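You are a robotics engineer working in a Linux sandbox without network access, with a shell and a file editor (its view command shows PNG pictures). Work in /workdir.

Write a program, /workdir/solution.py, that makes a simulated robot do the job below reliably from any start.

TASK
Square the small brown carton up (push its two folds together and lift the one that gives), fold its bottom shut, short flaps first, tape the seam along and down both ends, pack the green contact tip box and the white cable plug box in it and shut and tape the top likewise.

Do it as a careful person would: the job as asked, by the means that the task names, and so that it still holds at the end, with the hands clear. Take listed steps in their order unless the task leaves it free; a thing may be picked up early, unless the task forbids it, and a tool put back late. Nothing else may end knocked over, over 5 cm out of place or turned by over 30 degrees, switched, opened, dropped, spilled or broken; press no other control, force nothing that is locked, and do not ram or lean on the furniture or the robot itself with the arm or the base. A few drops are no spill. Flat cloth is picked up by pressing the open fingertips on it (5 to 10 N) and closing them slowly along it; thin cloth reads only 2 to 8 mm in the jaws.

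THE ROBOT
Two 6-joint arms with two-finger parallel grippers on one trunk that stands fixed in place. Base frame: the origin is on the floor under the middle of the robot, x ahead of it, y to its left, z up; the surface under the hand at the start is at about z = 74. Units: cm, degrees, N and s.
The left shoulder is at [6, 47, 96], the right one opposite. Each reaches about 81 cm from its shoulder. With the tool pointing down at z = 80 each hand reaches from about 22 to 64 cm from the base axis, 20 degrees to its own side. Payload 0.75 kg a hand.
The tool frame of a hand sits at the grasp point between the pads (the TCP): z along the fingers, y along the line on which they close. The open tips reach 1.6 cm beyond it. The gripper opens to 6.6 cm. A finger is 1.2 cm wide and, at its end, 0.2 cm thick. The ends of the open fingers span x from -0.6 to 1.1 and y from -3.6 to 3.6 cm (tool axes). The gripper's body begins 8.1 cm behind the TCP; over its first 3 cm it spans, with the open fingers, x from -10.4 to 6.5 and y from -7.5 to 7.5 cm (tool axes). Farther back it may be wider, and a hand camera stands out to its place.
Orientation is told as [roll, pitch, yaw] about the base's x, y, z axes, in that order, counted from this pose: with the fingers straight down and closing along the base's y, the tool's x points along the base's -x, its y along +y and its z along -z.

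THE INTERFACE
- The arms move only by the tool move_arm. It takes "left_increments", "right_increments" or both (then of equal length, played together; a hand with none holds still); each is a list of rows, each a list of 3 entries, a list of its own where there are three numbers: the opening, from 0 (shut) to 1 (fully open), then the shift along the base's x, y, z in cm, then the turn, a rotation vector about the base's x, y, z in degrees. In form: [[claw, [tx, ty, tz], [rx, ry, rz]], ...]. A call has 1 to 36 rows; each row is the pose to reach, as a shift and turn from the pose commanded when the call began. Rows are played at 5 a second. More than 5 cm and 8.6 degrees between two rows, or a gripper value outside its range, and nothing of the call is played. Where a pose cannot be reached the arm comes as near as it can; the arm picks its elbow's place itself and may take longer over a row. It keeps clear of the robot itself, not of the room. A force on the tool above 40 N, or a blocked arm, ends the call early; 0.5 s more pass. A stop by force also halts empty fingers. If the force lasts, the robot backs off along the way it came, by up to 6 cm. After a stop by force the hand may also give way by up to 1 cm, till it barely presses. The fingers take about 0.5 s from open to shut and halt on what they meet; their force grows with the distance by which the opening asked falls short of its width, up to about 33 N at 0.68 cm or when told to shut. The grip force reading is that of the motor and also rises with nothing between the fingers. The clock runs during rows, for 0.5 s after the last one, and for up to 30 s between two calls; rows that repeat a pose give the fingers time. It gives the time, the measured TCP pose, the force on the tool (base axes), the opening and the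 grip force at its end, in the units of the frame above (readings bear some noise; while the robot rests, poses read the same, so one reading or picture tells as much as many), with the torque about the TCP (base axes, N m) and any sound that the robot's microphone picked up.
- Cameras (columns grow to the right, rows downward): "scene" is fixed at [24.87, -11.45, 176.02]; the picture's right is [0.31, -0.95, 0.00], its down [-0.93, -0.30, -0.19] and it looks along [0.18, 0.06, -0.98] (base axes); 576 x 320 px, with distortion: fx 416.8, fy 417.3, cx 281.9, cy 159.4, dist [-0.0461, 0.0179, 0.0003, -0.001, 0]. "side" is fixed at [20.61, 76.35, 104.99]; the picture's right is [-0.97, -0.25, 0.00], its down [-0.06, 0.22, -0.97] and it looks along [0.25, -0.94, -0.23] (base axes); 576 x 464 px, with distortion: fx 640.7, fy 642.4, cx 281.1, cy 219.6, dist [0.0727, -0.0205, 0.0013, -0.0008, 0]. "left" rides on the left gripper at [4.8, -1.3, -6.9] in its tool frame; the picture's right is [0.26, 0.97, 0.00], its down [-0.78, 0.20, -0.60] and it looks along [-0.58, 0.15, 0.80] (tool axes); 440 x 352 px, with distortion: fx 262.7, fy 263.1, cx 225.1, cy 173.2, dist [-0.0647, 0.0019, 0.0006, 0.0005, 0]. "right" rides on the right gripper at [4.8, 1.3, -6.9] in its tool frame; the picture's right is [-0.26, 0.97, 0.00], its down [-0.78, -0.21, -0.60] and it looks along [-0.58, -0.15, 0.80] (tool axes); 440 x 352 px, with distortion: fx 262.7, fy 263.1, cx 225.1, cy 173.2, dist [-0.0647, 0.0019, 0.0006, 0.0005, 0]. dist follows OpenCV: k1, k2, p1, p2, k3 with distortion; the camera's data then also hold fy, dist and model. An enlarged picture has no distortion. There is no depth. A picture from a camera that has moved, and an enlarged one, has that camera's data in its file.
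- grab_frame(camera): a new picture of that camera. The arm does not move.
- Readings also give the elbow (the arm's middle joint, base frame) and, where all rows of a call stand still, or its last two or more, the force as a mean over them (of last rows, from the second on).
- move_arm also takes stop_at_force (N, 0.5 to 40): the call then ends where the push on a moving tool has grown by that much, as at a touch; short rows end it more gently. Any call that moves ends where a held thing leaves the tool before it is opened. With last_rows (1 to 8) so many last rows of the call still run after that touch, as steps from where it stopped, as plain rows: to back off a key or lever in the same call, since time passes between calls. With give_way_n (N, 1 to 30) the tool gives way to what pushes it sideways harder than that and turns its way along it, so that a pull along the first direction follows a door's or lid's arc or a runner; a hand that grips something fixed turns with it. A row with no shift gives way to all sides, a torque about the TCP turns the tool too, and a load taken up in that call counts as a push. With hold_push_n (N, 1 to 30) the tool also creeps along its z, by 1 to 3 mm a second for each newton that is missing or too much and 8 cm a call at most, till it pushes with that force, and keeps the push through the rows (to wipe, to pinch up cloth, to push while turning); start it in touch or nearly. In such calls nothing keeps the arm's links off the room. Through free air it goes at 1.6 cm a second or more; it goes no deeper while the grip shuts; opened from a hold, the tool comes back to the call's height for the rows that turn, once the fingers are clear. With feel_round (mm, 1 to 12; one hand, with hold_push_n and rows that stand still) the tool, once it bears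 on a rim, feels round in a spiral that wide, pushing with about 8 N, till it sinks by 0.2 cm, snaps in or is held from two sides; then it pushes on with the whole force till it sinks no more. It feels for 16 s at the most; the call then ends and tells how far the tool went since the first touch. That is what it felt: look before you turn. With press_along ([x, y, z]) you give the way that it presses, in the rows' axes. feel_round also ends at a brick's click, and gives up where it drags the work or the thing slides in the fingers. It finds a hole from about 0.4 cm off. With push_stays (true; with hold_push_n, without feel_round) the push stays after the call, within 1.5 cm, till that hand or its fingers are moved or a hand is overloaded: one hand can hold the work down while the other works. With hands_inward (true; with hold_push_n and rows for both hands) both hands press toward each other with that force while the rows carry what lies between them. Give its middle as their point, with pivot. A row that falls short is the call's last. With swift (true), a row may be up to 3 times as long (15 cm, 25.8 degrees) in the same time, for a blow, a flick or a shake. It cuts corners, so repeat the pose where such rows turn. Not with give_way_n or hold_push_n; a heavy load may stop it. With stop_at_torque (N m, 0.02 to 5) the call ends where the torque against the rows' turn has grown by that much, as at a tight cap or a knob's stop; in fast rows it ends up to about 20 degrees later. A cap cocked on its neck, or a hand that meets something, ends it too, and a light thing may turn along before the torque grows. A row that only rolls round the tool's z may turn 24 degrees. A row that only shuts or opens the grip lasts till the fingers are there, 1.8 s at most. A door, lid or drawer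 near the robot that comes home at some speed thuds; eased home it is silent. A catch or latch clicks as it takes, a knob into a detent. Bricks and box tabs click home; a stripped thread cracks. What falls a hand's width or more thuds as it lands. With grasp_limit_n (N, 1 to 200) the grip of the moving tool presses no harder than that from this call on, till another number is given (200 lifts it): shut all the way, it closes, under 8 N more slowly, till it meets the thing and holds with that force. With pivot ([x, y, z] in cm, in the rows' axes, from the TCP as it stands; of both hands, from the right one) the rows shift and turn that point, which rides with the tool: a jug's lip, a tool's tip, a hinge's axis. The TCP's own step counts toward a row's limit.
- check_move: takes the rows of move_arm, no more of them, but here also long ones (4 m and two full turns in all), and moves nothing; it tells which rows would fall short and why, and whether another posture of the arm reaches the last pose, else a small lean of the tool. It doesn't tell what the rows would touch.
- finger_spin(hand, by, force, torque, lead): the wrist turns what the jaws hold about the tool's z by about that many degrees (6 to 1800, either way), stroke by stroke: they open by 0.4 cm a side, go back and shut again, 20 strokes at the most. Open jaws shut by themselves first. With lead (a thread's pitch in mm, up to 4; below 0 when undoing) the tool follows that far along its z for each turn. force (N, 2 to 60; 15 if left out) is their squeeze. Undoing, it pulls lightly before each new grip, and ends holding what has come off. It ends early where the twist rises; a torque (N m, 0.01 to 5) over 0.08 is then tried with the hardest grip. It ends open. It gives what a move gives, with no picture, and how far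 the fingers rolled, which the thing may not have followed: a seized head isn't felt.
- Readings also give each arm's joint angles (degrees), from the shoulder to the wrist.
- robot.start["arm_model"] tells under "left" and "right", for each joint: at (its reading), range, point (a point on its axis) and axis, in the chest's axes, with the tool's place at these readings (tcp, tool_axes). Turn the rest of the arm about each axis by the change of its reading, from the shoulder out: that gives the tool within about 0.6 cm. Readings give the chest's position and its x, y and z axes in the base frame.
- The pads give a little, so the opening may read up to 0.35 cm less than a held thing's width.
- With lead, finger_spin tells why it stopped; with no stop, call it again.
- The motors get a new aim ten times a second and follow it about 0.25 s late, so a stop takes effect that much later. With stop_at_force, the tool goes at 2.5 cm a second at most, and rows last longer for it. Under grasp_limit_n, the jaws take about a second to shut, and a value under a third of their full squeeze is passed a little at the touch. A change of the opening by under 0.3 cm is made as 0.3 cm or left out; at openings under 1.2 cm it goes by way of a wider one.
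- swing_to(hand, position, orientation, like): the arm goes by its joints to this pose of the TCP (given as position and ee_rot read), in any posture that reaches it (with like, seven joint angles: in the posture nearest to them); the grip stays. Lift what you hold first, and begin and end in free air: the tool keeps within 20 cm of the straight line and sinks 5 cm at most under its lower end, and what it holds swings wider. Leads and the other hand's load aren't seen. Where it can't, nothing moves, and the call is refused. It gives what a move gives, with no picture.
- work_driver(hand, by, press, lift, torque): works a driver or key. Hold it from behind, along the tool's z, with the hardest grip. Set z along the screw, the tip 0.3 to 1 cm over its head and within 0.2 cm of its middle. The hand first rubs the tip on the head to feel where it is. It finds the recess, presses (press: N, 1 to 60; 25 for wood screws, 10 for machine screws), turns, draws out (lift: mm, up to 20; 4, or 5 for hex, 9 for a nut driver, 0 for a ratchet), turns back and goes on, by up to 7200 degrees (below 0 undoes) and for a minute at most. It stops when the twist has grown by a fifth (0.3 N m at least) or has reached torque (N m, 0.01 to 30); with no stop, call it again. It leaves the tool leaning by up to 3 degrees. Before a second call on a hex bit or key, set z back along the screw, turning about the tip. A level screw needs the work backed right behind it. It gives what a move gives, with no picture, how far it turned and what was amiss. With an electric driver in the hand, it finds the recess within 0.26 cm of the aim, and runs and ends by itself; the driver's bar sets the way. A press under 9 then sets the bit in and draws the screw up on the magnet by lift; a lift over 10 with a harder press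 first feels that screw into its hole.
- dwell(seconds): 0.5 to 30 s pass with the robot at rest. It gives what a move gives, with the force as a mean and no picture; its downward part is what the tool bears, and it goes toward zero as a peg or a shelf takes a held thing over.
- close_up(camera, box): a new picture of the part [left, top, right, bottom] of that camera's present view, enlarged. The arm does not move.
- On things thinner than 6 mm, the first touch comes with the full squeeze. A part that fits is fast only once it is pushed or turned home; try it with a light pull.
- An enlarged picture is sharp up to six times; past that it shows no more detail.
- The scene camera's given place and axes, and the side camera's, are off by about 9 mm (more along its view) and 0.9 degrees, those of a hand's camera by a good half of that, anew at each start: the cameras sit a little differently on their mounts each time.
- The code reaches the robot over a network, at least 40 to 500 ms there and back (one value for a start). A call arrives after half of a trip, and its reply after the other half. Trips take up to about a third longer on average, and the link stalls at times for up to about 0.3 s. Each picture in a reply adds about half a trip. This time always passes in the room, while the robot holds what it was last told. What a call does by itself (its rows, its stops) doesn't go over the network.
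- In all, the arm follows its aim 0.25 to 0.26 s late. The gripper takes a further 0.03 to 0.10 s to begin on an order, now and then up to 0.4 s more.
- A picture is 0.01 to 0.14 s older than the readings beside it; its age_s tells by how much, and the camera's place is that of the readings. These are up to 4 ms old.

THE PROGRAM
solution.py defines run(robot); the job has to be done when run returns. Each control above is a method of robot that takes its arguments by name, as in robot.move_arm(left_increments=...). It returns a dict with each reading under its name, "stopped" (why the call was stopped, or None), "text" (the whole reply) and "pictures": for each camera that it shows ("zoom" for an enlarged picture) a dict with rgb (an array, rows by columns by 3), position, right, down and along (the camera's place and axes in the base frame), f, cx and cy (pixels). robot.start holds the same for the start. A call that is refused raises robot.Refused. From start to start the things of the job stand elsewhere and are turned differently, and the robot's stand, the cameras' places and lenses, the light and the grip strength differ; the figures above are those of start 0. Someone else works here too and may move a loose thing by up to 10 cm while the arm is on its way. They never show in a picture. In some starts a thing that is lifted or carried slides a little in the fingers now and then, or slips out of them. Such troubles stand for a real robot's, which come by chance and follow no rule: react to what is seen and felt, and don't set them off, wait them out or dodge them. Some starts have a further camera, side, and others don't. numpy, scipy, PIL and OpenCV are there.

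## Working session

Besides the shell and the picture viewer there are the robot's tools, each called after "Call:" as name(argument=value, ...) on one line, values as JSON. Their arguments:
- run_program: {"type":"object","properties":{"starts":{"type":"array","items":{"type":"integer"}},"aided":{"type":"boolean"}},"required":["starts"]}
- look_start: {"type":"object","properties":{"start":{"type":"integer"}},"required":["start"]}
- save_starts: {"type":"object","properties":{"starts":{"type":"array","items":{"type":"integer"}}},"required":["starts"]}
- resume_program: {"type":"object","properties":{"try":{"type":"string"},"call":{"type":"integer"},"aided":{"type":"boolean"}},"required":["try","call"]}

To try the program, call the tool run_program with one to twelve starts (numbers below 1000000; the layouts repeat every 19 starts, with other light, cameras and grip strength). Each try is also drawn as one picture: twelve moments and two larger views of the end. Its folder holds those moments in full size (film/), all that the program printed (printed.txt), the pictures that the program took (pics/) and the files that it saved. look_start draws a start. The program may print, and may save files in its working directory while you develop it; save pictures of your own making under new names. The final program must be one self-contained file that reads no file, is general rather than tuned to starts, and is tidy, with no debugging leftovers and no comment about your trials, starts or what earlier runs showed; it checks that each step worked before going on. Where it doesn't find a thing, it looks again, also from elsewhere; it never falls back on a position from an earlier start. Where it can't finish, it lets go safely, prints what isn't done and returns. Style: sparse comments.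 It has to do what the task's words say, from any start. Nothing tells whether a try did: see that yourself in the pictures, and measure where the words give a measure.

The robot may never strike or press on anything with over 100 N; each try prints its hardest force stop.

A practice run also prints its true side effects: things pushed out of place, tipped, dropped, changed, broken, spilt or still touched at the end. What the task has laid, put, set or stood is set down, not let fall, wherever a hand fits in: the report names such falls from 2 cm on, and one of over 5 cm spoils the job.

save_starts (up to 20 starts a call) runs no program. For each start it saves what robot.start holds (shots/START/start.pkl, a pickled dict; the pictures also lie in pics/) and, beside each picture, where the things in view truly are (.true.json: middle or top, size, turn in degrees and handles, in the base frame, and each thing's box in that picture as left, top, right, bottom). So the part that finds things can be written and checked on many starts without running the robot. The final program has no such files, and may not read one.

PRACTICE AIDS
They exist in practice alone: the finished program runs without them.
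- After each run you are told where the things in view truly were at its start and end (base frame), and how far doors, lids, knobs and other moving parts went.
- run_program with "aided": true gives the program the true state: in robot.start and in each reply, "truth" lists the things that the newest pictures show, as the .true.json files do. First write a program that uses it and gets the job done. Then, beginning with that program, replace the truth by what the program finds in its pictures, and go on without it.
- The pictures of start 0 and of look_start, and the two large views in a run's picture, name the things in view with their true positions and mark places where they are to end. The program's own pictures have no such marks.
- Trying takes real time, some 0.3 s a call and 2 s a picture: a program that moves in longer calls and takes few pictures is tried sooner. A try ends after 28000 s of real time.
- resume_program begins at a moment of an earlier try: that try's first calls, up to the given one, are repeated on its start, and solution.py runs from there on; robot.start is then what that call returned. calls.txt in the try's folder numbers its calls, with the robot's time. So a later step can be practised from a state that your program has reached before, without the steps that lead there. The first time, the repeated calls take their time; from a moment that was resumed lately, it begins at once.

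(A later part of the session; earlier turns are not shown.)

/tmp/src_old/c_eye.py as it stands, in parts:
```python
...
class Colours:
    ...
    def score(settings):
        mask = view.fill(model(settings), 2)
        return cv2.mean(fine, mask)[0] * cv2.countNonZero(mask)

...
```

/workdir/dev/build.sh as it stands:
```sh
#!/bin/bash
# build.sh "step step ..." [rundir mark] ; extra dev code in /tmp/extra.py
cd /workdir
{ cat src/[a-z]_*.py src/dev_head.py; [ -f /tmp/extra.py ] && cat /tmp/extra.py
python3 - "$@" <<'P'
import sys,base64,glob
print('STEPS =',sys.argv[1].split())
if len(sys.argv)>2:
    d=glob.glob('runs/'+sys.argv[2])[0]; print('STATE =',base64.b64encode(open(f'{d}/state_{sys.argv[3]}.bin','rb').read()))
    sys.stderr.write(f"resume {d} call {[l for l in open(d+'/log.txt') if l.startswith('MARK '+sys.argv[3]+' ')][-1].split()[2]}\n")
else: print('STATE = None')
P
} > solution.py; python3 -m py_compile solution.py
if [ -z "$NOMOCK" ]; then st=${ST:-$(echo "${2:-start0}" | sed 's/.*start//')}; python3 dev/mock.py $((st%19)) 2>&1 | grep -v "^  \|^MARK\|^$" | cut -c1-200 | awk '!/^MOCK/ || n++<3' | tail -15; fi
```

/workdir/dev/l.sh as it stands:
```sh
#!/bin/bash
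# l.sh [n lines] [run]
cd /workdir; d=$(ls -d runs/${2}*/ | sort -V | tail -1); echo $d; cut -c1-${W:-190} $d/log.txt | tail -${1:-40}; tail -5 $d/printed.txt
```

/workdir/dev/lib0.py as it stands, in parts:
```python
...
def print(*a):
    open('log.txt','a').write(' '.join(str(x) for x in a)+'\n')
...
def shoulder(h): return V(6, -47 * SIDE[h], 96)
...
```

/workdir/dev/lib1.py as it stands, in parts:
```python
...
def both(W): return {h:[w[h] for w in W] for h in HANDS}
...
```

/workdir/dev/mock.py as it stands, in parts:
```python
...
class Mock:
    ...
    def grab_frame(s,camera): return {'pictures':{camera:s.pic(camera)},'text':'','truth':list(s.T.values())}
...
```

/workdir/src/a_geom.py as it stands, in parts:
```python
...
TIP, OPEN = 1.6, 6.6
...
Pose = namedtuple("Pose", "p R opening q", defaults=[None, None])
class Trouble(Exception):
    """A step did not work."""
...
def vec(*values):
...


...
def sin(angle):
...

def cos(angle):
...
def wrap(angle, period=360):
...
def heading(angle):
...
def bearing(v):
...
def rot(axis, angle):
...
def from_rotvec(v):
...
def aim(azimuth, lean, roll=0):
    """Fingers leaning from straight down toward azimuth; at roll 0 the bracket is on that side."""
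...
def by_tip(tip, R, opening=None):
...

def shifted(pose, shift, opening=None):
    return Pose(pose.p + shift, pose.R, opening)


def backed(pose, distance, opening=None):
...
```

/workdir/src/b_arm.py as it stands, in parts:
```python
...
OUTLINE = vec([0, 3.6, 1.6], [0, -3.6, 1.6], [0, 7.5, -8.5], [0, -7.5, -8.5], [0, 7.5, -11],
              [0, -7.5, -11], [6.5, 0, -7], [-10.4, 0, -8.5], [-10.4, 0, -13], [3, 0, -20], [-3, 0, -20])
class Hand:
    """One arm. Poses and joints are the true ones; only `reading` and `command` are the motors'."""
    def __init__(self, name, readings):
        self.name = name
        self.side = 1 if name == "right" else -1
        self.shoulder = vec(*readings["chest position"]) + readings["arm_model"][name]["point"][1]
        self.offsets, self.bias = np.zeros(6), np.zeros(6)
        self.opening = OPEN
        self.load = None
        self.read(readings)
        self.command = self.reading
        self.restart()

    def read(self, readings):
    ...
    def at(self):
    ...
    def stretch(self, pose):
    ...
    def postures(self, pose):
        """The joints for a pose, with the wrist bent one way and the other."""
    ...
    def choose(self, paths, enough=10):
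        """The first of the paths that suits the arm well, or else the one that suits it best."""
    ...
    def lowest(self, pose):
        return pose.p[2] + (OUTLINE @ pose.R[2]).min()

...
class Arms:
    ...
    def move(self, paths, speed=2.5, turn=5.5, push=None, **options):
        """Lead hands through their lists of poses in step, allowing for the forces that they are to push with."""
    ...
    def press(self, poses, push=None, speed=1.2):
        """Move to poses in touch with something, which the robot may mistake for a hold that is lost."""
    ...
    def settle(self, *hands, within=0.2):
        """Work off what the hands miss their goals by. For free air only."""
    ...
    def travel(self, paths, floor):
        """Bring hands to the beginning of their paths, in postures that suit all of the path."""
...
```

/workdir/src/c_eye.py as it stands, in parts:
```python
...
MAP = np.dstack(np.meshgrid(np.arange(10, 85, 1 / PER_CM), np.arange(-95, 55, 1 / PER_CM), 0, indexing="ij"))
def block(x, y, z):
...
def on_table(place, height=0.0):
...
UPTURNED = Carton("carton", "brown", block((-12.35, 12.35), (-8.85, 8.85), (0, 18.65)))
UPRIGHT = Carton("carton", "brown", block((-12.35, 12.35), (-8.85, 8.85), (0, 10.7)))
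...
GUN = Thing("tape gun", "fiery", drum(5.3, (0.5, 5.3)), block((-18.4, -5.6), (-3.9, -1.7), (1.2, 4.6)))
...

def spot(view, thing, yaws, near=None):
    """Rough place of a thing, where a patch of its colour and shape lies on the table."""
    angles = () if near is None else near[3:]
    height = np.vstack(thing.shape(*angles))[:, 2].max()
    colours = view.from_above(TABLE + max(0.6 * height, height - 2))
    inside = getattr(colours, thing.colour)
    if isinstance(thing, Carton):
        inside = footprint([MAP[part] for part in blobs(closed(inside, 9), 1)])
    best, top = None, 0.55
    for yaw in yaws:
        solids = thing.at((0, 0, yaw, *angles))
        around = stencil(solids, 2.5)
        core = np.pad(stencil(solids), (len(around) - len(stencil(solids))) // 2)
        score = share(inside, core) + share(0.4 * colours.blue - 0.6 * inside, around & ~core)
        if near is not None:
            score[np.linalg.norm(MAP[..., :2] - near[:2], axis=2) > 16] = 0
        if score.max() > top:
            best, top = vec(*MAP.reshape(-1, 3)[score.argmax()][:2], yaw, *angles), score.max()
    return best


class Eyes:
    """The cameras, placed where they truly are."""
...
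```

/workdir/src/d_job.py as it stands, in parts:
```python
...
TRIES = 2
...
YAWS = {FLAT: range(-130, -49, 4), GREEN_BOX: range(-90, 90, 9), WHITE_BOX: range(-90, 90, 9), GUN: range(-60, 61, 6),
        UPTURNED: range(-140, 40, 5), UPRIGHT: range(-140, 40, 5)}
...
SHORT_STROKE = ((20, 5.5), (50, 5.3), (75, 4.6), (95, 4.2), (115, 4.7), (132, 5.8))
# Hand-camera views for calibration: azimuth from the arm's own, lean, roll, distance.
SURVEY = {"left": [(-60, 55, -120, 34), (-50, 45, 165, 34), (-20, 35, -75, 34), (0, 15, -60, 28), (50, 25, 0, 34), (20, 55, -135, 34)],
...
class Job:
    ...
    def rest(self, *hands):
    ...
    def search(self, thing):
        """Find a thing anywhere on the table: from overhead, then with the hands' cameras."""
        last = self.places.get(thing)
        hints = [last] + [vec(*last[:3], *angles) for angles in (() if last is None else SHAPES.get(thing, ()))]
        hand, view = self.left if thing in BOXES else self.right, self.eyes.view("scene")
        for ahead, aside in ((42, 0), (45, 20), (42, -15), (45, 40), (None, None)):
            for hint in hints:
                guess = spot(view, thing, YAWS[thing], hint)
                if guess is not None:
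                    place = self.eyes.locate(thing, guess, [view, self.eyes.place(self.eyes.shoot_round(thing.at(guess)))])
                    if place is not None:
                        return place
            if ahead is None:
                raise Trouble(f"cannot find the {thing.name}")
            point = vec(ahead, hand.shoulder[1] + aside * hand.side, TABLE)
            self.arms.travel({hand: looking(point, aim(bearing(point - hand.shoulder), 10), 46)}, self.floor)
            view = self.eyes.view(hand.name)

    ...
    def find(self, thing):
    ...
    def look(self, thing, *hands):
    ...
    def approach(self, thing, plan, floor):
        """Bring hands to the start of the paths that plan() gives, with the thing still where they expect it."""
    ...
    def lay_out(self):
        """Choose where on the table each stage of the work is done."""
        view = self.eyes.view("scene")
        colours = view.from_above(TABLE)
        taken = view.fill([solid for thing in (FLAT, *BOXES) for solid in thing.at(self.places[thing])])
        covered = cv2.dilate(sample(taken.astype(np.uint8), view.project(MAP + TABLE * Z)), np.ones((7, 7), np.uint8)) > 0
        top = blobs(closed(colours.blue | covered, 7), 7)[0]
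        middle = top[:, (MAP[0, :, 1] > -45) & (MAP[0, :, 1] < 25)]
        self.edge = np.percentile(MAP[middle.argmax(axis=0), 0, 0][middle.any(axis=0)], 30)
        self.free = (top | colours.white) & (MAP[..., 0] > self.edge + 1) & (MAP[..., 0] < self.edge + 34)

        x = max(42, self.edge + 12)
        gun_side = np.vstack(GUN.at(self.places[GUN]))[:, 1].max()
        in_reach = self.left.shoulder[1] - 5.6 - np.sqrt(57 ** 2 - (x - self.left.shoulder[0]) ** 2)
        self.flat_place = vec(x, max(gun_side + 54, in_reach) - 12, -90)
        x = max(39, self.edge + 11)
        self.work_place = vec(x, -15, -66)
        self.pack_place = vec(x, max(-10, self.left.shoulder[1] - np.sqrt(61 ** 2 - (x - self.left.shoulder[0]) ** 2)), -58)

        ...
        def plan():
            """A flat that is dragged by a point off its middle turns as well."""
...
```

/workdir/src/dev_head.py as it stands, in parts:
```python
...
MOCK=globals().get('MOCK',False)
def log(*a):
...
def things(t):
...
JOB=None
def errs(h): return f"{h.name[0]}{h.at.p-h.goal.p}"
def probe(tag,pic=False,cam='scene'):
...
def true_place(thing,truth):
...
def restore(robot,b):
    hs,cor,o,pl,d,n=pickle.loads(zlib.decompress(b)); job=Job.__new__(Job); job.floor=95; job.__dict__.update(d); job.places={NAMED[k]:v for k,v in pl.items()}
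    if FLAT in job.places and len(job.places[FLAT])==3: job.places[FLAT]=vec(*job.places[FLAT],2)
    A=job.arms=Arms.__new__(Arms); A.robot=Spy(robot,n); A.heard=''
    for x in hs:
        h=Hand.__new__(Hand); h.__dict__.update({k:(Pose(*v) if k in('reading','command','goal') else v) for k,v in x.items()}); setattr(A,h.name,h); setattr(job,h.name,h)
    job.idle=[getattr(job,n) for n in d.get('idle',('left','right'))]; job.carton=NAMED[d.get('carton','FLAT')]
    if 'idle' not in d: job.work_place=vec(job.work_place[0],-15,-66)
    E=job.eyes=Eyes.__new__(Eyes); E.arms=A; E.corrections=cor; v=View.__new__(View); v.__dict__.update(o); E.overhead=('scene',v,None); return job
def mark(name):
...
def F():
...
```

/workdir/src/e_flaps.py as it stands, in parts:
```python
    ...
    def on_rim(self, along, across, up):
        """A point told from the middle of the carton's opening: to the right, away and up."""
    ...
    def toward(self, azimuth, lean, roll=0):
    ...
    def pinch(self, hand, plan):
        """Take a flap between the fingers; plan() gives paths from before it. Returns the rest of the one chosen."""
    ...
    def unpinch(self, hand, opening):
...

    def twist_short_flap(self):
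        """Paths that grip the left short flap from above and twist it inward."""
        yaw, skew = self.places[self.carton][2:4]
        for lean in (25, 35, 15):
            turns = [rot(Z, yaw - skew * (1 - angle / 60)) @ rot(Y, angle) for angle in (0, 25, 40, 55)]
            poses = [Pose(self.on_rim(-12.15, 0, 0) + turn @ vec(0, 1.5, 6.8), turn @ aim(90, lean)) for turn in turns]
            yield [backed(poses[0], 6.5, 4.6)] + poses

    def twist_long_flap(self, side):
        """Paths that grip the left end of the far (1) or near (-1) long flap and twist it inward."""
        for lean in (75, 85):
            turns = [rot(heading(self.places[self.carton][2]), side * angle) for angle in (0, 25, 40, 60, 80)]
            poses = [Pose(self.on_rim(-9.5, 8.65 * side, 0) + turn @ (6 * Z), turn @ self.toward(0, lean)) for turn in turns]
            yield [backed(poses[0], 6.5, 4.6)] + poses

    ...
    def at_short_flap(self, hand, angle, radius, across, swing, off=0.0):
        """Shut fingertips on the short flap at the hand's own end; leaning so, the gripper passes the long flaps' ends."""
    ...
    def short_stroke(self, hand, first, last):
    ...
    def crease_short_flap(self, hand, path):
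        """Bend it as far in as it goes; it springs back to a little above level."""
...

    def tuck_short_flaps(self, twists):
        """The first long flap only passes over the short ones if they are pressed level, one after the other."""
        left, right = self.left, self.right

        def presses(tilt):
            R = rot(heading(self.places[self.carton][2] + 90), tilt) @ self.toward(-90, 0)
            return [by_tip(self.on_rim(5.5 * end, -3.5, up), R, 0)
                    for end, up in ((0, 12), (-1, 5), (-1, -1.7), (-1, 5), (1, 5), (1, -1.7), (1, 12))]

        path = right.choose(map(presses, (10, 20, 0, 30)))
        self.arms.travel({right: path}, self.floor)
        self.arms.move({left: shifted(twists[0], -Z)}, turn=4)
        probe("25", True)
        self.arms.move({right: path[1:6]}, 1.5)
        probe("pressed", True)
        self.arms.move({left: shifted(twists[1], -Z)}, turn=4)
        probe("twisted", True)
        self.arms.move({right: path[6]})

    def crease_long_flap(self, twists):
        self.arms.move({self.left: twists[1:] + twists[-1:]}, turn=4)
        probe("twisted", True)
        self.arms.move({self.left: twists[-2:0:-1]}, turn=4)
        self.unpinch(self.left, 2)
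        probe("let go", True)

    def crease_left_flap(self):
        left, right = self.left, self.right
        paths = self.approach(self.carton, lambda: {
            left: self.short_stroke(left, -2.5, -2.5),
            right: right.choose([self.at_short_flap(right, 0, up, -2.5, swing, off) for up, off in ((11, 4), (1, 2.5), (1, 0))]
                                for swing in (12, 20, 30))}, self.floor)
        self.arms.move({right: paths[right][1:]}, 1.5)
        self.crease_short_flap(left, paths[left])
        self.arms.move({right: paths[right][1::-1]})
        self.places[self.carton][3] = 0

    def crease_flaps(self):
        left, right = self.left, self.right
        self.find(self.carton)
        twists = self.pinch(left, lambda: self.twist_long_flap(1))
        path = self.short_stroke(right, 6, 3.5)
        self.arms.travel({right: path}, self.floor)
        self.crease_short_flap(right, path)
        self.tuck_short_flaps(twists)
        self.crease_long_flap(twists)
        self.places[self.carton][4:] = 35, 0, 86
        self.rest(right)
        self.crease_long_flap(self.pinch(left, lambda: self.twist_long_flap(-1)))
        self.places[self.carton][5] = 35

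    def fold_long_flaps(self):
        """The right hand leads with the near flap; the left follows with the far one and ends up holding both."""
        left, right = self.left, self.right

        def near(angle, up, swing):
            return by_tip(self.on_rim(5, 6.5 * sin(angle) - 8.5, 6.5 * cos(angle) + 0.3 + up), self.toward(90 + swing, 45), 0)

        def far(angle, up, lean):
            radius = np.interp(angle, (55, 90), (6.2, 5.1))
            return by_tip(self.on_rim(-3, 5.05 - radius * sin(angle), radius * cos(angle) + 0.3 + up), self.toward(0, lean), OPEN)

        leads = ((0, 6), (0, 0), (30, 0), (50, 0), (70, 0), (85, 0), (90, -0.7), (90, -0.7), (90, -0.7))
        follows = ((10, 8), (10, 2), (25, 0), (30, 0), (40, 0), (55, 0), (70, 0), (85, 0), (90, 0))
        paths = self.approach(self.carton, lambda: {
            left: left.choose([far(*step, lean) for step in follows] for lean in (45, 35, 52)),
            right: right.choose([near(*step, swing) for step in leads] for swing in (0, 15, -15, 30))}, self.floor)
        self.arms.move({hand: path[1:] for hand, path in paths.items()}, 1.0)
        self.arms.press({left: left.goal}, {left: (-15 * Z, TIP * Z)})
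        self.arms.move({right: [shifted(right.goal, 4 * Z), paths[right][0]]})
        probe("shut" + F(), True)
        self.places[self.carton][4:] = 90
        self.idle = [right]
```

```bash
cd /workdir && python3 - <<'P'
p='src/b_arm.py'; s=open(p).read()
s=s.replace("        self.load = None\n        self.read(readings)","        self.load, self.outline = None, OUTLINE\n        self.read(readings)")
s=s.replace("(OUTLINE @ pose.R[2]).min()","(self.outline @ pose.R[2]).min()")
open(p,'w').write(s)
p='src/dev_head.py'; s=open(p).read()
s=s.replace("h=Hand.__new__(Hand); ","h=Hand.__new__(Hand); h.outline=OUTLINE; ")
open(p,'w').write(s)

p='src/e_flaps.py'; s=open(p).read()
old=s[s.index("    def crease_long_flap"):s.index("    def crease_left_flap")]
s=s.replace(old,'''    def crease_long_flap(self, twists, index):
        """Twist it far in, then slide the carton back to the work place by it."""
        self.arms.move({self.left: [shifted(pose, -1.2 * Z) for pose in twists[1:] + twists[-1:]]}, turn=4)
        probe("twisted", True)
        self.arms.move({self.left: twists[-2::-1]}, turn=4)
        self.places[self.carton][index] = 30
        self.bring(self.left, self.work_place)
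        self.unpinch(self.left, 2)
        probe("let go", True)

''')
s=s.replace('''        self.crease_long_flap(twists)
        self.places[self.carton][4:] = 35, 0, 86
        self.rest(right)
        self.crease_long_flap(self.pinch(left, lambda: self.twist_long_flap(-1)))
        self.places[self.carton][5] = 35
''','''        self.places[self.carton][6] = 86
        self.rest(right)
        self.crease_long_flap(twists, 4)
        self.crease_long_flap(self.pinch(left, lambda: self.twist_long_flap(-1)), 5)
''')
s=s.replace('''    def twist_short_flap(self):''','''    def bring(self, hand, target):
        """Slide the carton to a place by the flap that the hand holds."""
        for _ in range(3):
            self.look(self.carton)
            place = self.places[self.carton]
            if (np.abs(place[:3] - target) < vec(1.2, 1.5, 3)).all():
                return
            turn = rot(Z, target[2] - place[2])
            self.arms.move({hand: [Pose(on_table(target) + turn @ (hand.goal.p - on_table(place)), turn @ hand.goal.R)] * 2}, 1.2, 3)
            place[:3] = target

    def twist_short_flap(self):''')
old=s[s.index("    def fold_long_flaps"):]
s=s.replace(old,'''    def fold_long_flaps(self):
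        """The right hand leads with the near flap; the left follows with the far one and ends up holding both."""
        left, right = self.left, self.right

        def near(angle, up, swing):
            return by_corner(self.on_rim(5, 6.5 * sin(angle) - 8.5, 6.5 * cos(angle) + 0.3 + up), self.toward(90 + swing, 45), 0)

        def far(angle, up, lean):
            radius = np.interp(angle, (55, 90), (6.2, 5.1))
            return by_corner(self.on_rim(-3, 5.05 - radius * sin(angle), radius * cos(angle) + 0.3 + up), self.toward(0, lean), OPEN)

        leads = ((-10, 6), (-10, -0.8), (30, -0.8), (50, -0.8), (70, -0.8), (85, -0.8), (90, -1), (90, -1), (90, -1))
        follows = ((10, 8), (10, 1), (25, -0.8), (30, -0.8), (40, -0.8), (55, -0.8), (70, -0.8), (85, -0.5), (90, 0))
        paths = self.approach(self.carton, lambda: {
            left: left.choose([far(*step, lean) for step in follows] for lean in (45, 35, 52)),
            right: right.choose([near(*step, swing) for step in leads] for swing in (0, 15, -15, 30))}, self.floor)
        self.arms.move({hand: path[1:] for hand, path in paths.items()}, 1.0)
        self.arms.press({left: left.goal}, {left: (-14 * Z, TIP * Z)})
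        self.arms.move({right: [shifted(right.goal, 4 * Z), paths[right][0]]})
        probe("shut" + F(), True)
        self.places[self.carton][4:] = 90
        self.idle = [right]
''')
open(p,'w').write(s)
p='src/a_geom.py'; s=open(p).read()
s=s.replace('''def shifted(''','''def by_corner(corner, R, opening=None):
    """Pose with the lower corner of the leaning fingertips at a point."""
    return Pose(corner - R @ vec(1.1, 0, TIP), R, opening)


def shifted(''')
open(p,'w').write(s)
p='src/d_job.py'; s=open(p).read()
s=s.replace("# Hand-camera views for",'''GUN_TOOL = aim(0, 25, 180)
GUN_GRIP, ROLLER = vec(-8, -2.8, 2.1), vec(10.35, -6.1, 3)
# The roller's way: along the carton, up from its rim, the gun's forward lean, and the push along and up.
TAPE_UP = ((22, -4, 8, 0, 0), (15.5, -5.5, 8, 0, 0), (13.5, -5.5, 8, -4, 0), (13.5, -2.5, 8, -4, 2), (13.5, 0.4, 8, -4, 2),
           (13.1, 1.3, 10, -3, -1), (12, 1.7, 13, -2, -6), (8, 1.7, 16, -2, -7), (4, 1.7, 18, -2, -7))
TAPE_DOWN = ((0, 1.7, 18, -2, -7), (-4, 1.7, 22, -2, -7), (-8, 1.7, 38, -2, -6), (-11.6, 1.7, 56, -2, -5), (-14.2, 1, 56, -1, 0),
             (-14.2, -1.2, 56, 0, -1), (-13.5, -1.2, 56, 4, -1), (-13.5, -3.5, 56, 4, -1), (-13.5, -6, 56, 4, -1),
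             (-13.5, -6, 40, 3, 0), (-20, -5, 40, 0, 0))
# Hand-camera views for''')
open(p,'w').write(s)
P
cat > src/f_tape.py <<'P'

    # ------------------------------------------------------------ taping

    def gun_grip(self):
        turn = rot(Z, self.places[GUN][2])
        return Pose(on_table(self.places[GUN]) + turn @ GUN_GRIP, turn @ GUN_TOOL, 5.3)

    def take_gun(self):
        hand = self.right
        for _ in range(TRIES):
            self.find(GUN)
            grip = self.approach(GUN, lambda: {hand: [backed(self.gun_grip(), 10, 5.3), self.gun_grip()]}, 86)[hand][1]
            self.arms.move({hand: backed(grip, 5)})
            self.arms.settle(hand)
            self.arms.move({hand: [grip] * 2}, 1.0)
            probe("gun", True)
            if 1.9 < self.arms.grip(hand, 0) < 2.35:
                hand.load = (2.5 * Z, GUN_TOOL.T @ vec(4, 1, 0))
                hand.outline = np.vstack([OUTLINE, (block((-18.4, 11.6), (-7.3, 5.3), (0.5, 5.3)) - GUN_GRIP) @ GUN_TOOL])
                self.idle.remove(hand)
                return
            self.arms.grip(hand, 5.3)
            self.arms.move({hand: backed(grip, 10)})
        raise Trouble("cannot take hold of the tape gun")

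    def put_gun_back(self):
        hand, grip = self.right, self.gun_grip()
        self.arms.travel({hand: [shifted(grip, 4 * Z), grip]}, 84)
        self.arms.settle(hand)
        self.arms.press({hand: shifted(grip, -0.2 * Z)}, speed=0.8)
        hand.load, hand.outline = None, OUTLINE
        self.arms.grip(hand, 5.3)
        self.arms.move({hand: backed(grip, 10)})
        self.idle.append(hand)

    def roller_at(self, along, up, lean):
        """The gun is pulled from right to left, head down, its handle leading."""
        back = heading(self.places[self.carton][2])
        across = np.cross(back, Z)
        gun = rot(across, lean) @ np.column_stack([-Z, back, across])
        return Pose(self.on_rim(along, 0, up) + gun @ (GUN_GRIP - ROLLER), gun @ GUN_TOOL)

    def roll(self, way):
        for along, up, lean, ahead, lift in way:
            force = ahead * heading(self.places[self.carton][2]) + lift * Z
            self.arms.move({self.right: self.roller_at(along, up, lean)}, 1.0, 4, {self.right: (force, GUN_TOOL.T @ (ROLLER - GUN_GRIP))})
            gshow((along, up, lean))

    def lay_tape(self):
        self.arms.travel({self.right: [self.roller_at(*step[:3]) for step in TAPE_UP + TAPE_DOWN]}, 84)
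        self.roll(TAPE_UP[1:2])
        self.arms.settle(self.right)
        self.roll(TAPE_UP[2:])

    def anchor(self):
        """Hold the carton down beside the seam, out of the gun's way."""
        hand = self.left
        path = hand.choose([by_corner(self.on_rim(-9, 6.5, up), self.toward(azimuth, lean), 0) for up in (4, 0.3)]
                           for lean in (55, 45) for azimuth in (-30, -20, -40))
        self.arms.press({hand: shifted(hand.goal, 2 * Z)})
        self.arms.travel({hand: path}, self.on_rim(0, 0, 3)[2])
        self.arms.press({hand: path[1]}, {hand: (-13 * Z, TIP * Z)})
        probe("anchor" + F(), True)

    def lay_tape2(self):
        self.roll(TAPE_DOWN)
        self.arms.move({self.right: shifted(self.roller_at(-22, 0, 30), 12 * Z)})
        self.arms.press({self.left: shifted(self.left.goal, 4 * Z)})
        self.idle.append(self.left)
P
cat >> src/dev_head.py <<'P'
def gshow(tag,cam='scene'):
    r=JOB.arms.robot; h=JOB.right; F_=F(); r.grab_frame(camera=cam); T=things(r.truth); g=T.get('red tape gun')
    if MOCK or not g or 'centre' not in g: log('  ',r.n,tag,errs(h),F_); return
    C=vec(*g['centre']); H=vec(*g['handles'][0]); G=h.at.R@GUN_TOOL.T; d=vec(9.35,1.65,0.1)
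    def f(x):
        M=Rotation.from_rotvec(x).as_matrix()@G; e=[*((M@d-(C-H))/0.06),(np.degrees(np.arccos(M[2,2]))-g['tilt'])/0.4,*(G.T@x/vec(.02,.2,.2))]
        e.append(np.hypot(M[0,0],M[1,0])*wrap(bearing(M[:,0])-g['yaw'])/0.4); return e
    x=least_squares(f,np.zeros(3)).x; M=Rotation.from_rotvec(x).as_matrix()@G; P=H+M@vec(23.15,-3.3,0)
    c=true_place(JOB.carton,r.truth) if 'c' in T else JOB.places[JOB.carton]
    if JOB.carton is UPRIGHT: pass
    yaw=c[2]+180*round((JOB.places[JOB.carton][2]-c[2])/180)
    log('  ',r.n,tag,'roller',((P-on_table(c,JOB.carton.size[2]))@rot(Z,yaw)).round(1),'dev',(G.T@np.degrees(x)).round(),'e',(h.at.p-h.goal.p).round(1),'w',h.width,'c',c.round(1))
P
cat > /tmp/t.py <<'P'
exec(open('/workdir/dev/env.py').read())
J=Job.__new__(Job); J.left,J.right=HL,HR
for C in (UPTURNED,UPRIGHT):
  J.carton=C
  for x in (39,44,49):
    for y in (-18,-15,-12):
      o=[]
      for yaw in (-74,-70,-66,-62,-58,-54,-50):
        J.places={C:vec(x,y,yaw,0,0,0,0)}
        m,q=HR.plan([J.roller_at(*s[:3]) for s in TAPE_UP+TAPE_DOWN]); o.append(f"{m:4.0f}{'+' if q is not None and q[4]>0 else '-'}")
      print(C.size[2],x,y,*o)
P
python3 /tmp/t.py
```

```text
18.65 39 -18   -3+   -6+   -8+   -5+    3+   11+   11+
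18.65 39 -15  -20-   -4-   -7+   -7+   -5+    4+   11+
18.65 39 -12  -43-  -27-  -10-   -7+   -6+   -3+    5+
18.65 44 -18   -3-   -6+   -8+   -0+    8+   11+   11+
18.65 44 -15  -26-   -9-   -7+   -7+    1+    8+   11+
18.65 44 -12  -49-  -32-  -14-   -7+   -5+    2+   10+
18.65 49 -18  -12-   -7+   -4+    4+   11+   12+   11+
18.65 49 -15  -35-  -17-   -5+   -2+    5+   13+   13+
18.65 49 -12  -57-  -39-  -21-   -2-    1+    8+   15+
10.7 39 -18   11-    7-   -1-   -5-   -5+   -5+   -4-
10.7 39 -15   -8-    8-    6-   -2-   -5-   -6-   -6-
10.7 39 -12  -32-  -16-    1-    4-   -3-   -6-   -6-
10.7 44 -18    8-    1-   -3-   -4+   -4+   -4+   -5-
10.7 44 -15  -14-    3-   -0-   -5-   -6+   -6+   -6+
10.7 44 -12  -38-  -20-   -2-   -2-   -7-   -8+   -8+
10.7 49 -18   -1-   -3-   -8-   -8+   -7+   -6+   -6+
10.7 49 -15  -24-   -5-   -6-   -7+   -6+   -6+   -8+
10.7 49 -12  -47-  -28-   -9-   -8-   -5+   -6+   -7+
```

```bash
cd /workdir && cat > /tmp/t.py <<'P'
exec(open('/workdir/dev/env.py').read())
J=Job.__new__(Job); J.left,J.right=HL,HR
for C in (UPTURNED,UPRIGHT):
  J.carton=C; J.places={C:vec(42,-15,-62,0,0,0,0)}; q=None
  for s in (TAPE_UP+TAPE_DOWN)[::2]:
    P=J.roller_at(*s[:3]); q=HR.postures(P)[0]; print(s[:3],q.round(),round(HR.stretch(P)))
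for lean in (25,32,40):
 GUN_TOOL=aim(0,lean,180)
 for x in (39,49):
    for y in (-22,-18,-14,-10):
      o=[]
      for C in (UPTURNED,UPRIGHT):
       J.carton=C
       for yaw in (-74,-68,-62,-56,-50,-44,-38):
        J.places={C:vec(x,y,yaw,0,0,0,0)}
        m,q=HR.plan([J.roller_at(*s[:3]) for s in TAPE_UP+TAPE_DOWN]); o.append(f"{m:4.0f}{'+' if q is not None and q[4]>0 else '-'}")
       o.append(' |')
      print(lean,x,y,*o)
P
python3 /tmp/t.py
```

```text
(22, -4, 8) [  9.  -5. 116.  72.  15. -87.] 37
(13.5, -5.5, 8) [ 25.  -7. 121. -45.   1.  36.] 35
(13.5, 0.4, 8) [ 25. -11. 113.  -2.  12.  -7.] 38
(12, 1.7, 13) [ 32. -11. 111. -33.  17.  22.] 39
(4, 1.7, 18) [ 51.  -6. 107. -62.  32.  52.] 41
(-4, 1.7, 22) [ 65.   3.  97. -68.  47.  58.] 44
(-11.6, 1.7, 56) [ 84.  37.  61. -78.  75.  37.] 55
(-14.2, -1.2, 56) [ 85.  44.  55. -78.  77.  37.] 56
(-13.5, -3.5, 56) [ 85.  43.  60. -79.  75.  42.] 55
(-13.5, -6, 40) [ 81.  32.  76. -77.  66.  59.] 51
(22, -4, 8) [   9.    3.  124.  129.   18. -145.] 33
(13.5, -5.5, 8) [  25.    2.  129. -179.   16.  170.] 31
(13.5, 0.4, 8) [  25.   -5.  124. -174.    4.  165.] 34
(12, 1.7, 13) [ 32.  -6. 122. -99.   9.  89.] 34
(4, 1.7, 18) [ 51.  -1. 118. -88.  28.  82.] 36
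(-4, 1.7, 22) [ 65.   7. 107. -82.  43.  78.] 41
(-11.6, 1.7, 56) [ 84.  41.  69. -81.  73.  49.] 53
(-14.2, -1.2, 56) [ 85.  49.  61. -81.  75.  49.] 55
(-13.5, -3.5, 56) [ 85.  49.  65. -82.  74.  53.] 54
(-13.5, -6, 40) [ 81.  38.  81. -82.  64.  71.] 50
25 39 -22   -4+   -6+    7+   13+   12+   12+   11+  |    4-   -5-   -6-   -3+   -5-   -4-   -2-  |
25 39 -18   -3+   -5+   -5+    7+   11+   11+   11+  |   11-    2-   -5-   -5+   -4-   -3-   -3-  |
25 39 -14  -28-   -3-   -8+   -3+    9+   11+   10+  |  -16-    8-    0-   -5-   -5+   -5-   -4-  |
25 39 -10  -59-  -34-   -9-   -7+    0+   12+   11+  |  -48-  -23-    3-   -3-   -5+   -6+   -6-  |
25 49 -22   -7+    1+   12+   11+   10+    9+    5+  |   -3-   -5+   -6+   -6-   -5-   -4-    0-  |
25 49 -18  -12-   -7+    4+   12+   11+   11+    8+  |   -1-   -5-   -8+   -7+   -6+   -6+   -3-  |
25 49 -14  -42-  -15-   -3+    7+   13+   12+   11+  |  -31-   -3-   -8+   -6+   -6+   -8+   -7-  |
25 49 -10  -72-  -45-  -17-    2+   12+   15+   14+  |  -62-  -34-   -6-   -4+   -4+   -5+   -7+  |
32 39 -22   11+    9+   12+   20+   25+   25+   25+  |   -2-   -7-    3+    4+    4+    2+    3+  |
32 39 -18  -16-    9+    8+   13+   21+   25+   25+  |   -2-   -2-   -7-    3+    4+    3+    2+  |
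32 39 -14  -46-  -22-    3+    9+   14+   23+   25+  |  -34-   -9-   -3-   -5-    5+    4+    3+  |
32 39 -10  -77-  -53-  -28-   -1-   11+   17+   25+  |  -65-  -41-  -15-   -4-   -2+    6+    5+  |
32 49 -22   -2-   11+   17+   25+   25+   25+   22+  |   -4-   -2+    6+    5+    4+    3+    0+  |
32 49 -18  -31-   -4-   13+   20+   25+   25+   25+  |  -19-   -5-   -0+    7+    6+    5+    3+  |
32 49 -14  -61-  -34-   -6-   17+   25+   25+   25+  |  -49-  -22-   -8+    3+    9+    7+    6+  |
32 49 -10  -91-  -64-  -36-   -7-   22+   25+   25+  |  -80-  -52-  -24-   -3+    7+   11+    9+  |
40 39 -22   -6-   18+   25+   25+   25+   25+   25+  |    4+    2+    4+   11+   20+   21+   20+  |
40 39 -18  -37-  -13-   12+   25+   25+   25+   25+  |  -23-    2+    3+    5+   13+   21+   20+  |
40 39 -14  -67-  -43-  -19-    7+   25+   25+   25+  |  -54-  -30-   -4-    4+    8+   15+   22+  |
40 39 -10  -98-  -74-  -49-  -23-    4+   25+   25+  |  -86-  -61-  -36-   -9-    6+   12+   20+  |
40 49 -22  -24-    4+   25+   25+   25+   25+   25+  |  -10-    7+   12+   20+   23+   22+   19+  |
40 49 -18  -53-  -26-    2+   25+   25+   25+   25+  |  -40-  -12-   10+   16+   23+   23+   22+  |
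40 49 -14  -83-  -56-  -28-    1+   25+   25+   25+  |  -70-  -43-  -14-   14+   20+   25+   25+  |
40 49 -10 -113-  -86-  -58-  -29-    1+   25+   23+  | -101-  -73-  -45-  -15-   13+   23+   25+  |
```

```bash
cd /workdir && sed -i 's/GUN_TOOL = aim(0, 25, 180)/GUN_TOOL = aim(0, 33, 180)/' src/d_job.py && cat > /tmp/t.py <<'P'
exec(open('/workdir/dev/env.py').read())
J=Job.__new__(Job); J.left,J.right=HL,HR
def best(h,paths):
    r=[h.plan(p) for p in paths]; m,q=max(r,key=lambda t:min(t[0],10.1)); return f"{m:3.0f}{'+' if q is not None and q[4]>0 else '-'}"
Hand.choose=lambda s,paths,enough=10: list(paths)
def ratchet():
    for tilt in (10,20,0,30):
        R = rot(heading(J.places[J.carton][2] + 90), tilt) @ J.toward(-90, 0)
        yield [by_tip(J.on_rim(5.5 * end, -3.5, up), R, 0) for end, up in ((0, 12), (-1, 5), (-1, -1.7), (-1, 5), (1, 5), (1, -1.7), (1, 12))]
print('x y yaw | twistS strL stop strR twF twN ratch near far anch tape')
for x in (39,49):
  for y,yaw in ((-15,-66),(-18,-58),(-15,-58),(-18,-52),(-15,-52),(-12,-52),(-15,-46),(-12,-46)):
    o=[]
    for C in (UPTURNED,UPRIGHT):
      J.carton=C; J.places={C:vec(x,y,yaw,0,0,0,0)}
      o+=[best(HR,J.twist_short_flap()) if C is UPTURNED else '',best(HL,J.short_stroke(HL,-2.5,-2.5)),
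       best(HR,[[J.at_short_flap(HR, 0, up, -2.5, sw, off) for up, off in ((11, 4), (1, 2.5), (1, 0))] for sw in (12, 20, 30)]),best(HR,J.short_stroke(HR,6,3.5)),
       best(HL,J.twist_long_flap(1)),best(HL,J.twist_long_flap(-1)),best(HR,ratchet()),
       best(HR,[[by_corner(J.on_rim(5,a,u),J.toward(90+sw,45)) for a,u in((-9.6,12.6),(-9.6,6),(-2,-.7))] for sw in (0,15,-15,30)]),
       best(HL,[[by_corner(J.on_rim(-3,a,u),J.toward(0,l)) for a,u in((4,14),(4,7),(0,.3))] for l in (45,35,52)]),
       best(HL,[[by_corner(J.on_rim(-9, 6.5, up), J.toward(az, l), 0) for up in (4, 0.3)] for l in (55, 45) for az in (-30, -20, -40)]),
       best(HR,[[J.roller_at(*s[:3]) for s in TAPE_UP+TAPE_DOWN]]),'|']
    print(x,y,yaw,*o)
P
python3 /tmp/t.py
```

```text
x y yaw | twistS strL stop strR twF twN ratch near far anch tape
39 -15 -66  25+  22+  25+  25+  25-  23-  15-  18+  21+  25+  -9- |   13+  25+  25+  24-  23-  16-  16+  24+  25+  -6- |
39 -18 -58  25+  18+  25+  24+  18-  21-  12-  14+  12+  25+  12+ |   13+  25+  25+  20-  21-  15-  11+  16+  25+   0+ |
39 -15 -58  25+  14+  25+  25+  23-  25-  12-  25+  11+  25+  11+ |   12+  25+  25+  23-  24-  15-  24+  24+  25+  -4- |
39 -18 -52  25+  19+  21+  12+  12+  25-   9-  24+  13+  25+  19+ |   10+  25+  24+  19-  20-  15-  21+  18+  25+   7+ |
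39 -15 -52  25+  13+  23+  25+  24-  25-   9-  19+  13+  25+  15+ |    5+  25+  23+  22-  23-  15-  16+  25+  25+   3+ |
39 -12 -52  25+  12+  25+  22+  25-  25-   9-  15+  25+  25+  12+ |    2+  25+  22+  25-  25-  15-  10+  20+  25+  -3+ |
39 -15 -46  25+  18+  17+   6+  24+  25-   7+  25+  12+  23+  22+ |   16+  25+  22+  11+  23-  14-  23+  24+  21+   7+ |
39 -12 -46  25+  12+  18+   1+  18+  25-   5-  24+  25+  25+  18+ |   12+  25+  20+  23-  25-  14-  19+  25+  24+   7+ |
49 -15 -66  25+  25+  25+   2+  21-  13+   6-  13+ -20-  22+ -20- |   19+  25+  21+  17-  16-  15-  24+   2+  16+  -7- |
49 -18 -58  25+  22+  23+ -25-  25-  25-   1-  25+ -29-  15+  19+ |   15+  21+  -7-  14-  14-  14-  18+  -8-  14+   6+ |
49 -15 -58  25+  25+  25+ -27-  15-  14-  -1-  23+ -12-  24+  17+ |   17+  21+  -9-  18-  17-  14-  14+  10+  18+   1+ |
49 -18 -52  25+  22+  21+ -46-  25-  11-   5+  15+ -25-  25+  25+ |   12+  19+ -28-  14-  15-  13+  25+  -4-  19+   9+ |
49 -15 -52  25+  25+  21+ -48-  14-  16-   1+  13+  -7-  25+  24+ |   19+  19+ -30-  17-  18-  10-  23+  15+  23+  11+ |
49 -12 -52  25+  21+  20+ -52-  18-  20-  -1-  13+  10+  25+  22+ |   19+  18+ -34-  20-  21-   9-  19+  14+  25+   7+ |
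49 -15 -46  25+  23+  -2- -68-  15-  20-   1+  20+  -6-  25+  25+ |   10+  17+ -51-  16-  18-  13+  25+  15+  25+  10+ |
49 -12 -46  25+  18+  -4- -72-  19-  23-  -4-  18+  12+  25+  25+ |    8+  15+ -55-  19-  21-   9+  25+  16+  25+  12+ |
```

```bash
cd /workdir && python3 - <<'P'
p='src/e_flaps.py'; s=open(p).read()
old=s[s.index("    def bring("):s.index("    def twist_short_flap")]
s=s.replace(old,'''    def carried(self, pose, target):
        """Where a pose on the carton gets to when the carton goes to the target place."""
        place = self.places[self.carton]
        turn = rot(Z, target[2] - place[2])
        return Pose(on_table(target) + turn @ (pose.p - on_table(place)), turn @ pose.R)

    def is_at(self, target):
        return (np.abs(self.places[self.carton][:3] - target) < vec(1.2, 1.5, 3)).all()

    def bring(self, hand, target):
        """Slide the carton to a place by the flap that the hand holds."""
        for _ in range(3):
            self.look(self.carton)
            if self.is_at(target):
                return
            self.arms.move({hand: [self.carried(hand.goal, target)] * 2}, 1.2, 3)
            self.places[self.carton][:3] = target

''')
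s=s.replace("def twist_long_flap(self, side):","def twist_long_flap(self, side, target):")
s=s.replace('''turn @ self.toward(0, lean)) for turn in turns]
            yield [backed(poses[0], 6.5, 4.6)] + poses''','''turn @ self.toward(0, lean)) for turn in turns]
            yield [backed(poses[0], 6.5, 4.6), *poses, self.carried(poses[1], target)]''')
s=s.replace("def crease_long_flap(self, twists, index):","def crease_long_flap(self, twists, index, target):").replace("then slide the carton back to the work place by it","then slide the carton to the target place by it")
s=s.replace("for pose in twists[1:] + twists[-1:]]}","for pose in twists[1:4] + twists[3:4]]}").replace("{self.left: twists[-2::-1]}","{self.left: twists[2::-1]}")
s=s.replace("self.bring(self.left, self.work_place)","self.bring(self.left, target)")
s=s.replace("self.twist_long_flap(1))","self.twist_long_flap(1, self.work_place))").replace("self.crease_long_flap(twists, 4)","self.crease_long_flap(twists, 4, self.work_place)")
s=s.replace("self.twist_long_flap(-1)), 5)","self.twist_long_flap(-1, self.tape_place)), 5, self.tape_place)")
s=s.replace("((0, 12), (-1, 5), (-1, -1.7), (-1, 5), (1, 5), (1, -1.7), (1, 12))","((0, 10.5), (-1, 5.5), (-1, -1.7), (-1, 5.5), (1, 5.5), (1, -1.7), (1, 10.5))")
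open(p,'w').write(s)
p='src/d_job.py'; s=open(p).read()
s=s.replace("        self.work_place = vec(x, -15, -66)\n","        self.work_place = vec(x, -15, -68)\n        self.tape_place = vec(x, 0.35 * (x - 39) - 16, -48)\n")
s=s.replace("TAPE_UP = ((22, -4,","TAPE_UP = ((19, -4,")
open(p,'w').write(s)
p='src/dev_head.py'; s=open(p).read()
s=s.replace("    E=job.eyes=Eyes.__new__","    if 'tape_place' not in d: job.tape_place=vec(job.work_place[0],-16,-48)\n    E=job.eyes=Eyes.__new__")
open(p,'w').write(s)
p='src/c_eye.py'; s=open(p).read()
s=s.replace("def spot(view, thing, yaws, near=None):","def spot(view, thing, yaws, shoulder, near=None):")
s=s.replace("        if near is not None:\n            score[","        score[np.linalg.norm(MAP[..., :2] - shoulder[:2], axis=2) > 85] = 0\n        if near is not None:\n            score[")
open(p,'w').write(s)
p='src/d_job.py'; s=open(p).read()
s=s.replace("spot(view, thing, YAWS[thing], hint)","spot(view, thing, YAWS[thing], hand.shoulder, hint)")
open(p,'w').write(s)
P
dev/build.sh "crease_flaps fold_long_flaps take_gun lay_tape anchor lay_tape2 put_gun_back" 064_start0 crease_left_flap
```

```text
== 0 rows 950resume runs/064_start0 call 181
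```

Call:
resume_program(try="064_start0", call=181, aided=true)

```text
start 0: the program ran to its end; ended at 405 s after 55 calls; force stops 0; side effects: sp carton back bottom is still touched; picture: runs/065_start0/film.png
truly, at the start (base frame, cm): small brown carton middle [46.1, -7.1, 74.2], turned -90.0 degrees; green contact tip box middle [40.8, 17.8, 75.7], turned 77.0 degrees; small brown carton inside top [41.7, -7.1, 82.8], turned -90.0 degrees; white cable plug box middle [56.5, 21.0, 76.2], turned -20.0 degrees; small brown carton left bottom flap middle [37.1, -3.7, 74.9], turned to 0.0 degrees (shut 90.0, open 0.0); small brown carton left wall middle [46.1, -3.6, 74.9], turned to 2.0 degrees (shut 90.0, open 0.0); small brown carton front bottom flap middle [36.8, -7.2, 74.2], turned to 0.0 degrees (shut 90.0, open 0.0); small brown carton back bottom flap middle [36.9, -24.2, 75.2], turned to 0.0 degrees (shut 90.0, open 0.0); small brown carton left top flap middle [55.1, -3.5, 74.9], turned to 0.0 degrees (shut 90.0, open 0.0); folded orange t-shirt middle [51.0, 46.6, 76.9], turned -89.0 degrees; folded orange t-shirt middle [51.6, 45.8, 74.9], turned -91.0 degrees; small brown carton back wall middle [46.3, -24.1, 75.2], turned to 178.0 degrees (shut 90.0, open 0.0); small brown carton front top flap middle [55.5, -7.1, 74.2], turned to 0.0 degrees (shut 90.0, open 0.0)
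truly, at the end (base frame, cm): small brown carton middle [49.2, -14.3, 87.4], turned 101.0 degrees; green contact tip box middle [35.4, 23.9, 75.7], turned 77.0 degrees; small brown carton inside top [40.9, -15.9, 92.3], turned 101.0 degrees; white cable plug box middle [53.0, 21.6, 76.2], turned -14.0 degrees; small brown carton right bottom flap middle [39.4, -8.1, 93.2], turned to 80.5 degrees (shut 90.0, open 0.0); small brown carton back bottom flap middle [33.7, -17.3, 97.4], turned to 15.2 degrees (shut 90.0, open 0.0); small brown carton right wall middle [38.3, -4.0, 87.8], turned to 89.9 degrees (shut 90.0, open 0.0); small brown carton back wall middle [32.1, -17.6, 88.3], turned to 90.1 degrees (shut 90.0, open 0.0); small brown carton front bottom flap middle [48.5, -14.4, 96.7], turned to 14.8 degrees (shut 90.0, open 0.0); small brown carton left bottom flap middle [42.4, -23.7, 93.2], turned to 80.3 degrees (shut 90.0, open 0.0); small brown carton right top flap middle [37.9, -4.1, 78.9], turned to -0.0 degrees (shut 90.0, open 0.0); small brown carton back top flap middle [31.6, -17.7, 78.9], turned to -1.5 degrees (shut 90.0, open 0.0); small brown carton left wall middle [43.0, -27.9, 87.9], turned to 89.9 degrees (shut 90.0, open 0.0); small brown carton front top flap middle [47.9, -14.5, 78.2], turned to 11.1 degrees (shut 90.0, open 0.0); small brown carton left top flap middle [42.6, -28.0, 78.9], turned to 0.0 degrees (shut 90.0, open 0.0); red tape gun middle [46.1, -54.4, 76.9], turned 8.0 degrees
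truly, parts that move: small brown carton left bottom flap turns from 90 (shut) to 0 (open) degrees: 0 at the start, 0 to 119.4 on the way, 80.3 at the end; small brown carton left wall turns from 90 (shut) to 0 (open) degrees: 2 at the start, 2 to 92.2 on the way, 89.9 at the end; small brown carton front bottom flap turns from 90 (shut) to 0 (open) degrees: 0 at the start, -1.6 to 67.6 on the way, 14.8 at the end; small brown carton back bottom flap turns from 90 (shut) to 0 (open) degrees: 0 at the start, -4.3 to 15.2 on the way, 15.2 at the end; small brown carton left top flap turns from 90 (shut) to 0 (open) degrees: 0 at the start, 0 to 0 on the way, 0 at the end; small brown carton back wall turns from 90 (shut) to 0 (open) degrees: 178 at the start, 87.8 to 178 on the way, 90.1 at the end; small brown carton front top flap turns from 90 (shut) to 0 (open) degrees: 0 at the start, -1.5 to 11.2 on the way, 11.1 at the end; small brown carton right bottom flap turns from 90 (shut) to 0 (open) degrees: 25.1 at the start, 25.1 to 114.2 on the way, 80.5 at the end
```

```bash
cd /workdir && W=190 dev/l.sh 90 | tail -n +8
```

```text
   205  F l[ 2. -2.  0.] r[-8. -0. -2.] l[-0.25  0.25 -0.59] r[ 0.17 -0.    0.19] W90.7 c:[44.5, -8.7, 87.7] y113.0 t90 leftB:63 rightB:60
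   210 25 l[0.36 0.25 0.84] r[-0.1  -0.07 -0.26] W89.8 backT:4 c:[44.2, -9.1, 87.7] y118.0 t90 frontB:5 leftB:63 rightB:60
   212 pressed l[-0.25 -0.14  0.76] r[-0.28  0.66  0.16] W92.1 backT:3 c:[44.1, -9.2, 87.6] y117.0 t90 frontB:13 leftB:97 rightB:88
   214 twisted l[-0.21 -0.27  1.03] r[-0.29  0.6  -0.04] W92.1 backT:3 c:[44.1, -9.2, 87.6] y117.0 t90 frontB:29 leftB:98 rightB:88
   220 twisted l[0.24 0.03 2.1 ] r[-0.33  0.26  0.04] W92.1 c:[44.4, -9.5, 88.2] y113.0 t91 frontB:68 frontT:4 leftB:88 rightB:89
  see 222 carto 1 [ 36.9 -12.8 -67.1  -1.9  26.4   0.   86. ] [-0.1 -0.4 -0.1]
  see 224 carto 1 [ 38.8 -14.9 -66.9  -2.   24.    0.   86. ] [ 0.  -0.2 -0.9]
   227 let go l[ 0.09  0.28 -0.18] r[-0.4   0.3   0.01] W91.9 c:[46.8, -10.8, 87.6] y114.0 t90 frontB:23 leftB:79 rightB:88
  see 229 carto 1 None near [ 39. -15. -67.  -2.  24.   0.  86.] 
  see 230 carto 2 [ 38.9 -14.9 -66.5  -1.6  23.7   0.   86. ] [-0.1 -0.3 -0.5]
   235 pinched 0.23 l[-0.35  0.15 -0.65] r[-0.44  0.32 -0.01] W91.9 c:[46.4, -10.9, 87.6] y114.0 t90 frontB:23 leftB:79 rightB:88
  >> 236 stopped in row 17 (left hand): the arm was blocked; the commanded pose is now the measured one
FAILED the arm was stopped: stopped in row 17 (left hand): the arm was blocked; the commanded pose is now the measured one
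```

```bash
cd /workdir && python3 - <<'P'
p='src/e_flaps.py'; s=open(p).read()
old=s[s.index("    def tuck_short_flaps"):s.index("    def crease_left_flap")]
s=s.replace(old,'')
old=s[s.index("    def crease_flaps"):s.index("    def fold_long_flaps")]
s=s.replace(old,'''    def twist(self, poses):
        self.arms.move({self.left: [shifted(pose, -Z) for pose in poses]}, turn=4)
        probe("twisted", True)

    def crease_flaps(self):
        """A long flap only passes over the short ones while they are held level."""
        left, right = self.left, self.right

        def presses(tilt):
            R = rot(heading(self.places[self.carton][2] + 90), tilt) @ self.toward(-90, 0)
            return [by_tip(self.on_rim(*point), R, 0) for point in PRESSES]

        self.find(self.carton)
        ajar, over, half, far_in, _ = self.pinch(left, lambda: self.twist_long_flap(1, self.work_place))
        path = self.short_stroke(right, 6, 3.5)
        self.arms.travel({right: path}, self.floor)
        self.crease_short_flap(right, path)
        start, *tucks, clear, above, hold = path = right.choose(map(presses, (10, 20, 0, 30)))
        self.arms.travel({right: path}, self.floor)
        self.twist([ajar])
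        self.arms.move({right: tucks}, 1.5)
        self.twist([over])
        self.arms.move({right: [clear, above]})
        self.twist([half, far_in, far_in, half])
        self.arms.move({right: hold}, 1.5)
        self.idle.remove(right)
        self.unpinch(left, 2)
        self.places[self.carton][4:] = 58, 0, 88

        ajar, over, half, far_in, _ = self.pinch(left, lambda: self.twist_long_flap(-1, self.tape_place))
        self.twist([ajar, over, half, far_in, far_in, half])
        self.arms.move({right: above, left: over})
        self.idle.append(right)
        self.rest(right)
        self.places[self.carton][4:6] = 35
        self.bring(left, self.tape_place)
        self.unpinch(left, 2)
        probe("let go", True)

''')
s=s.replace("self.carried(poses[1], target)]","self.carried(poses[2], target)]")
open(p,'w').write(s)
p='src/d_job.py'; s=open(p).read()
s=s.replace("GUN_TOOL =","""# Way of the fingertip that presses the left short flap, the right one, and then the far long flap.
PRESSES = ((0, -3.5, 10.5), (-5.5, -3.5, 5.5), (-5.5, -3.5, -1.7), (-5.5, -3.5, 5.5), (5.5, -3.5, 5.5), (5.5, -3.5, -1.7),
           (5.5, -3.5, 10.5), (5.5, 3.5, 10.5), (5.5, 3.5, 3.2))
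GUN_TOOL =""",1)
open(p,'w').write(s)
P
dev/build.sh "crease_flaps fold_long_flaps take_gun lay_tape anchor lay_tape2 put_gun_back" 064_start0 crease_left_flap
```

```text
== 0 rows 961resume runs/064_start0 call 181
```

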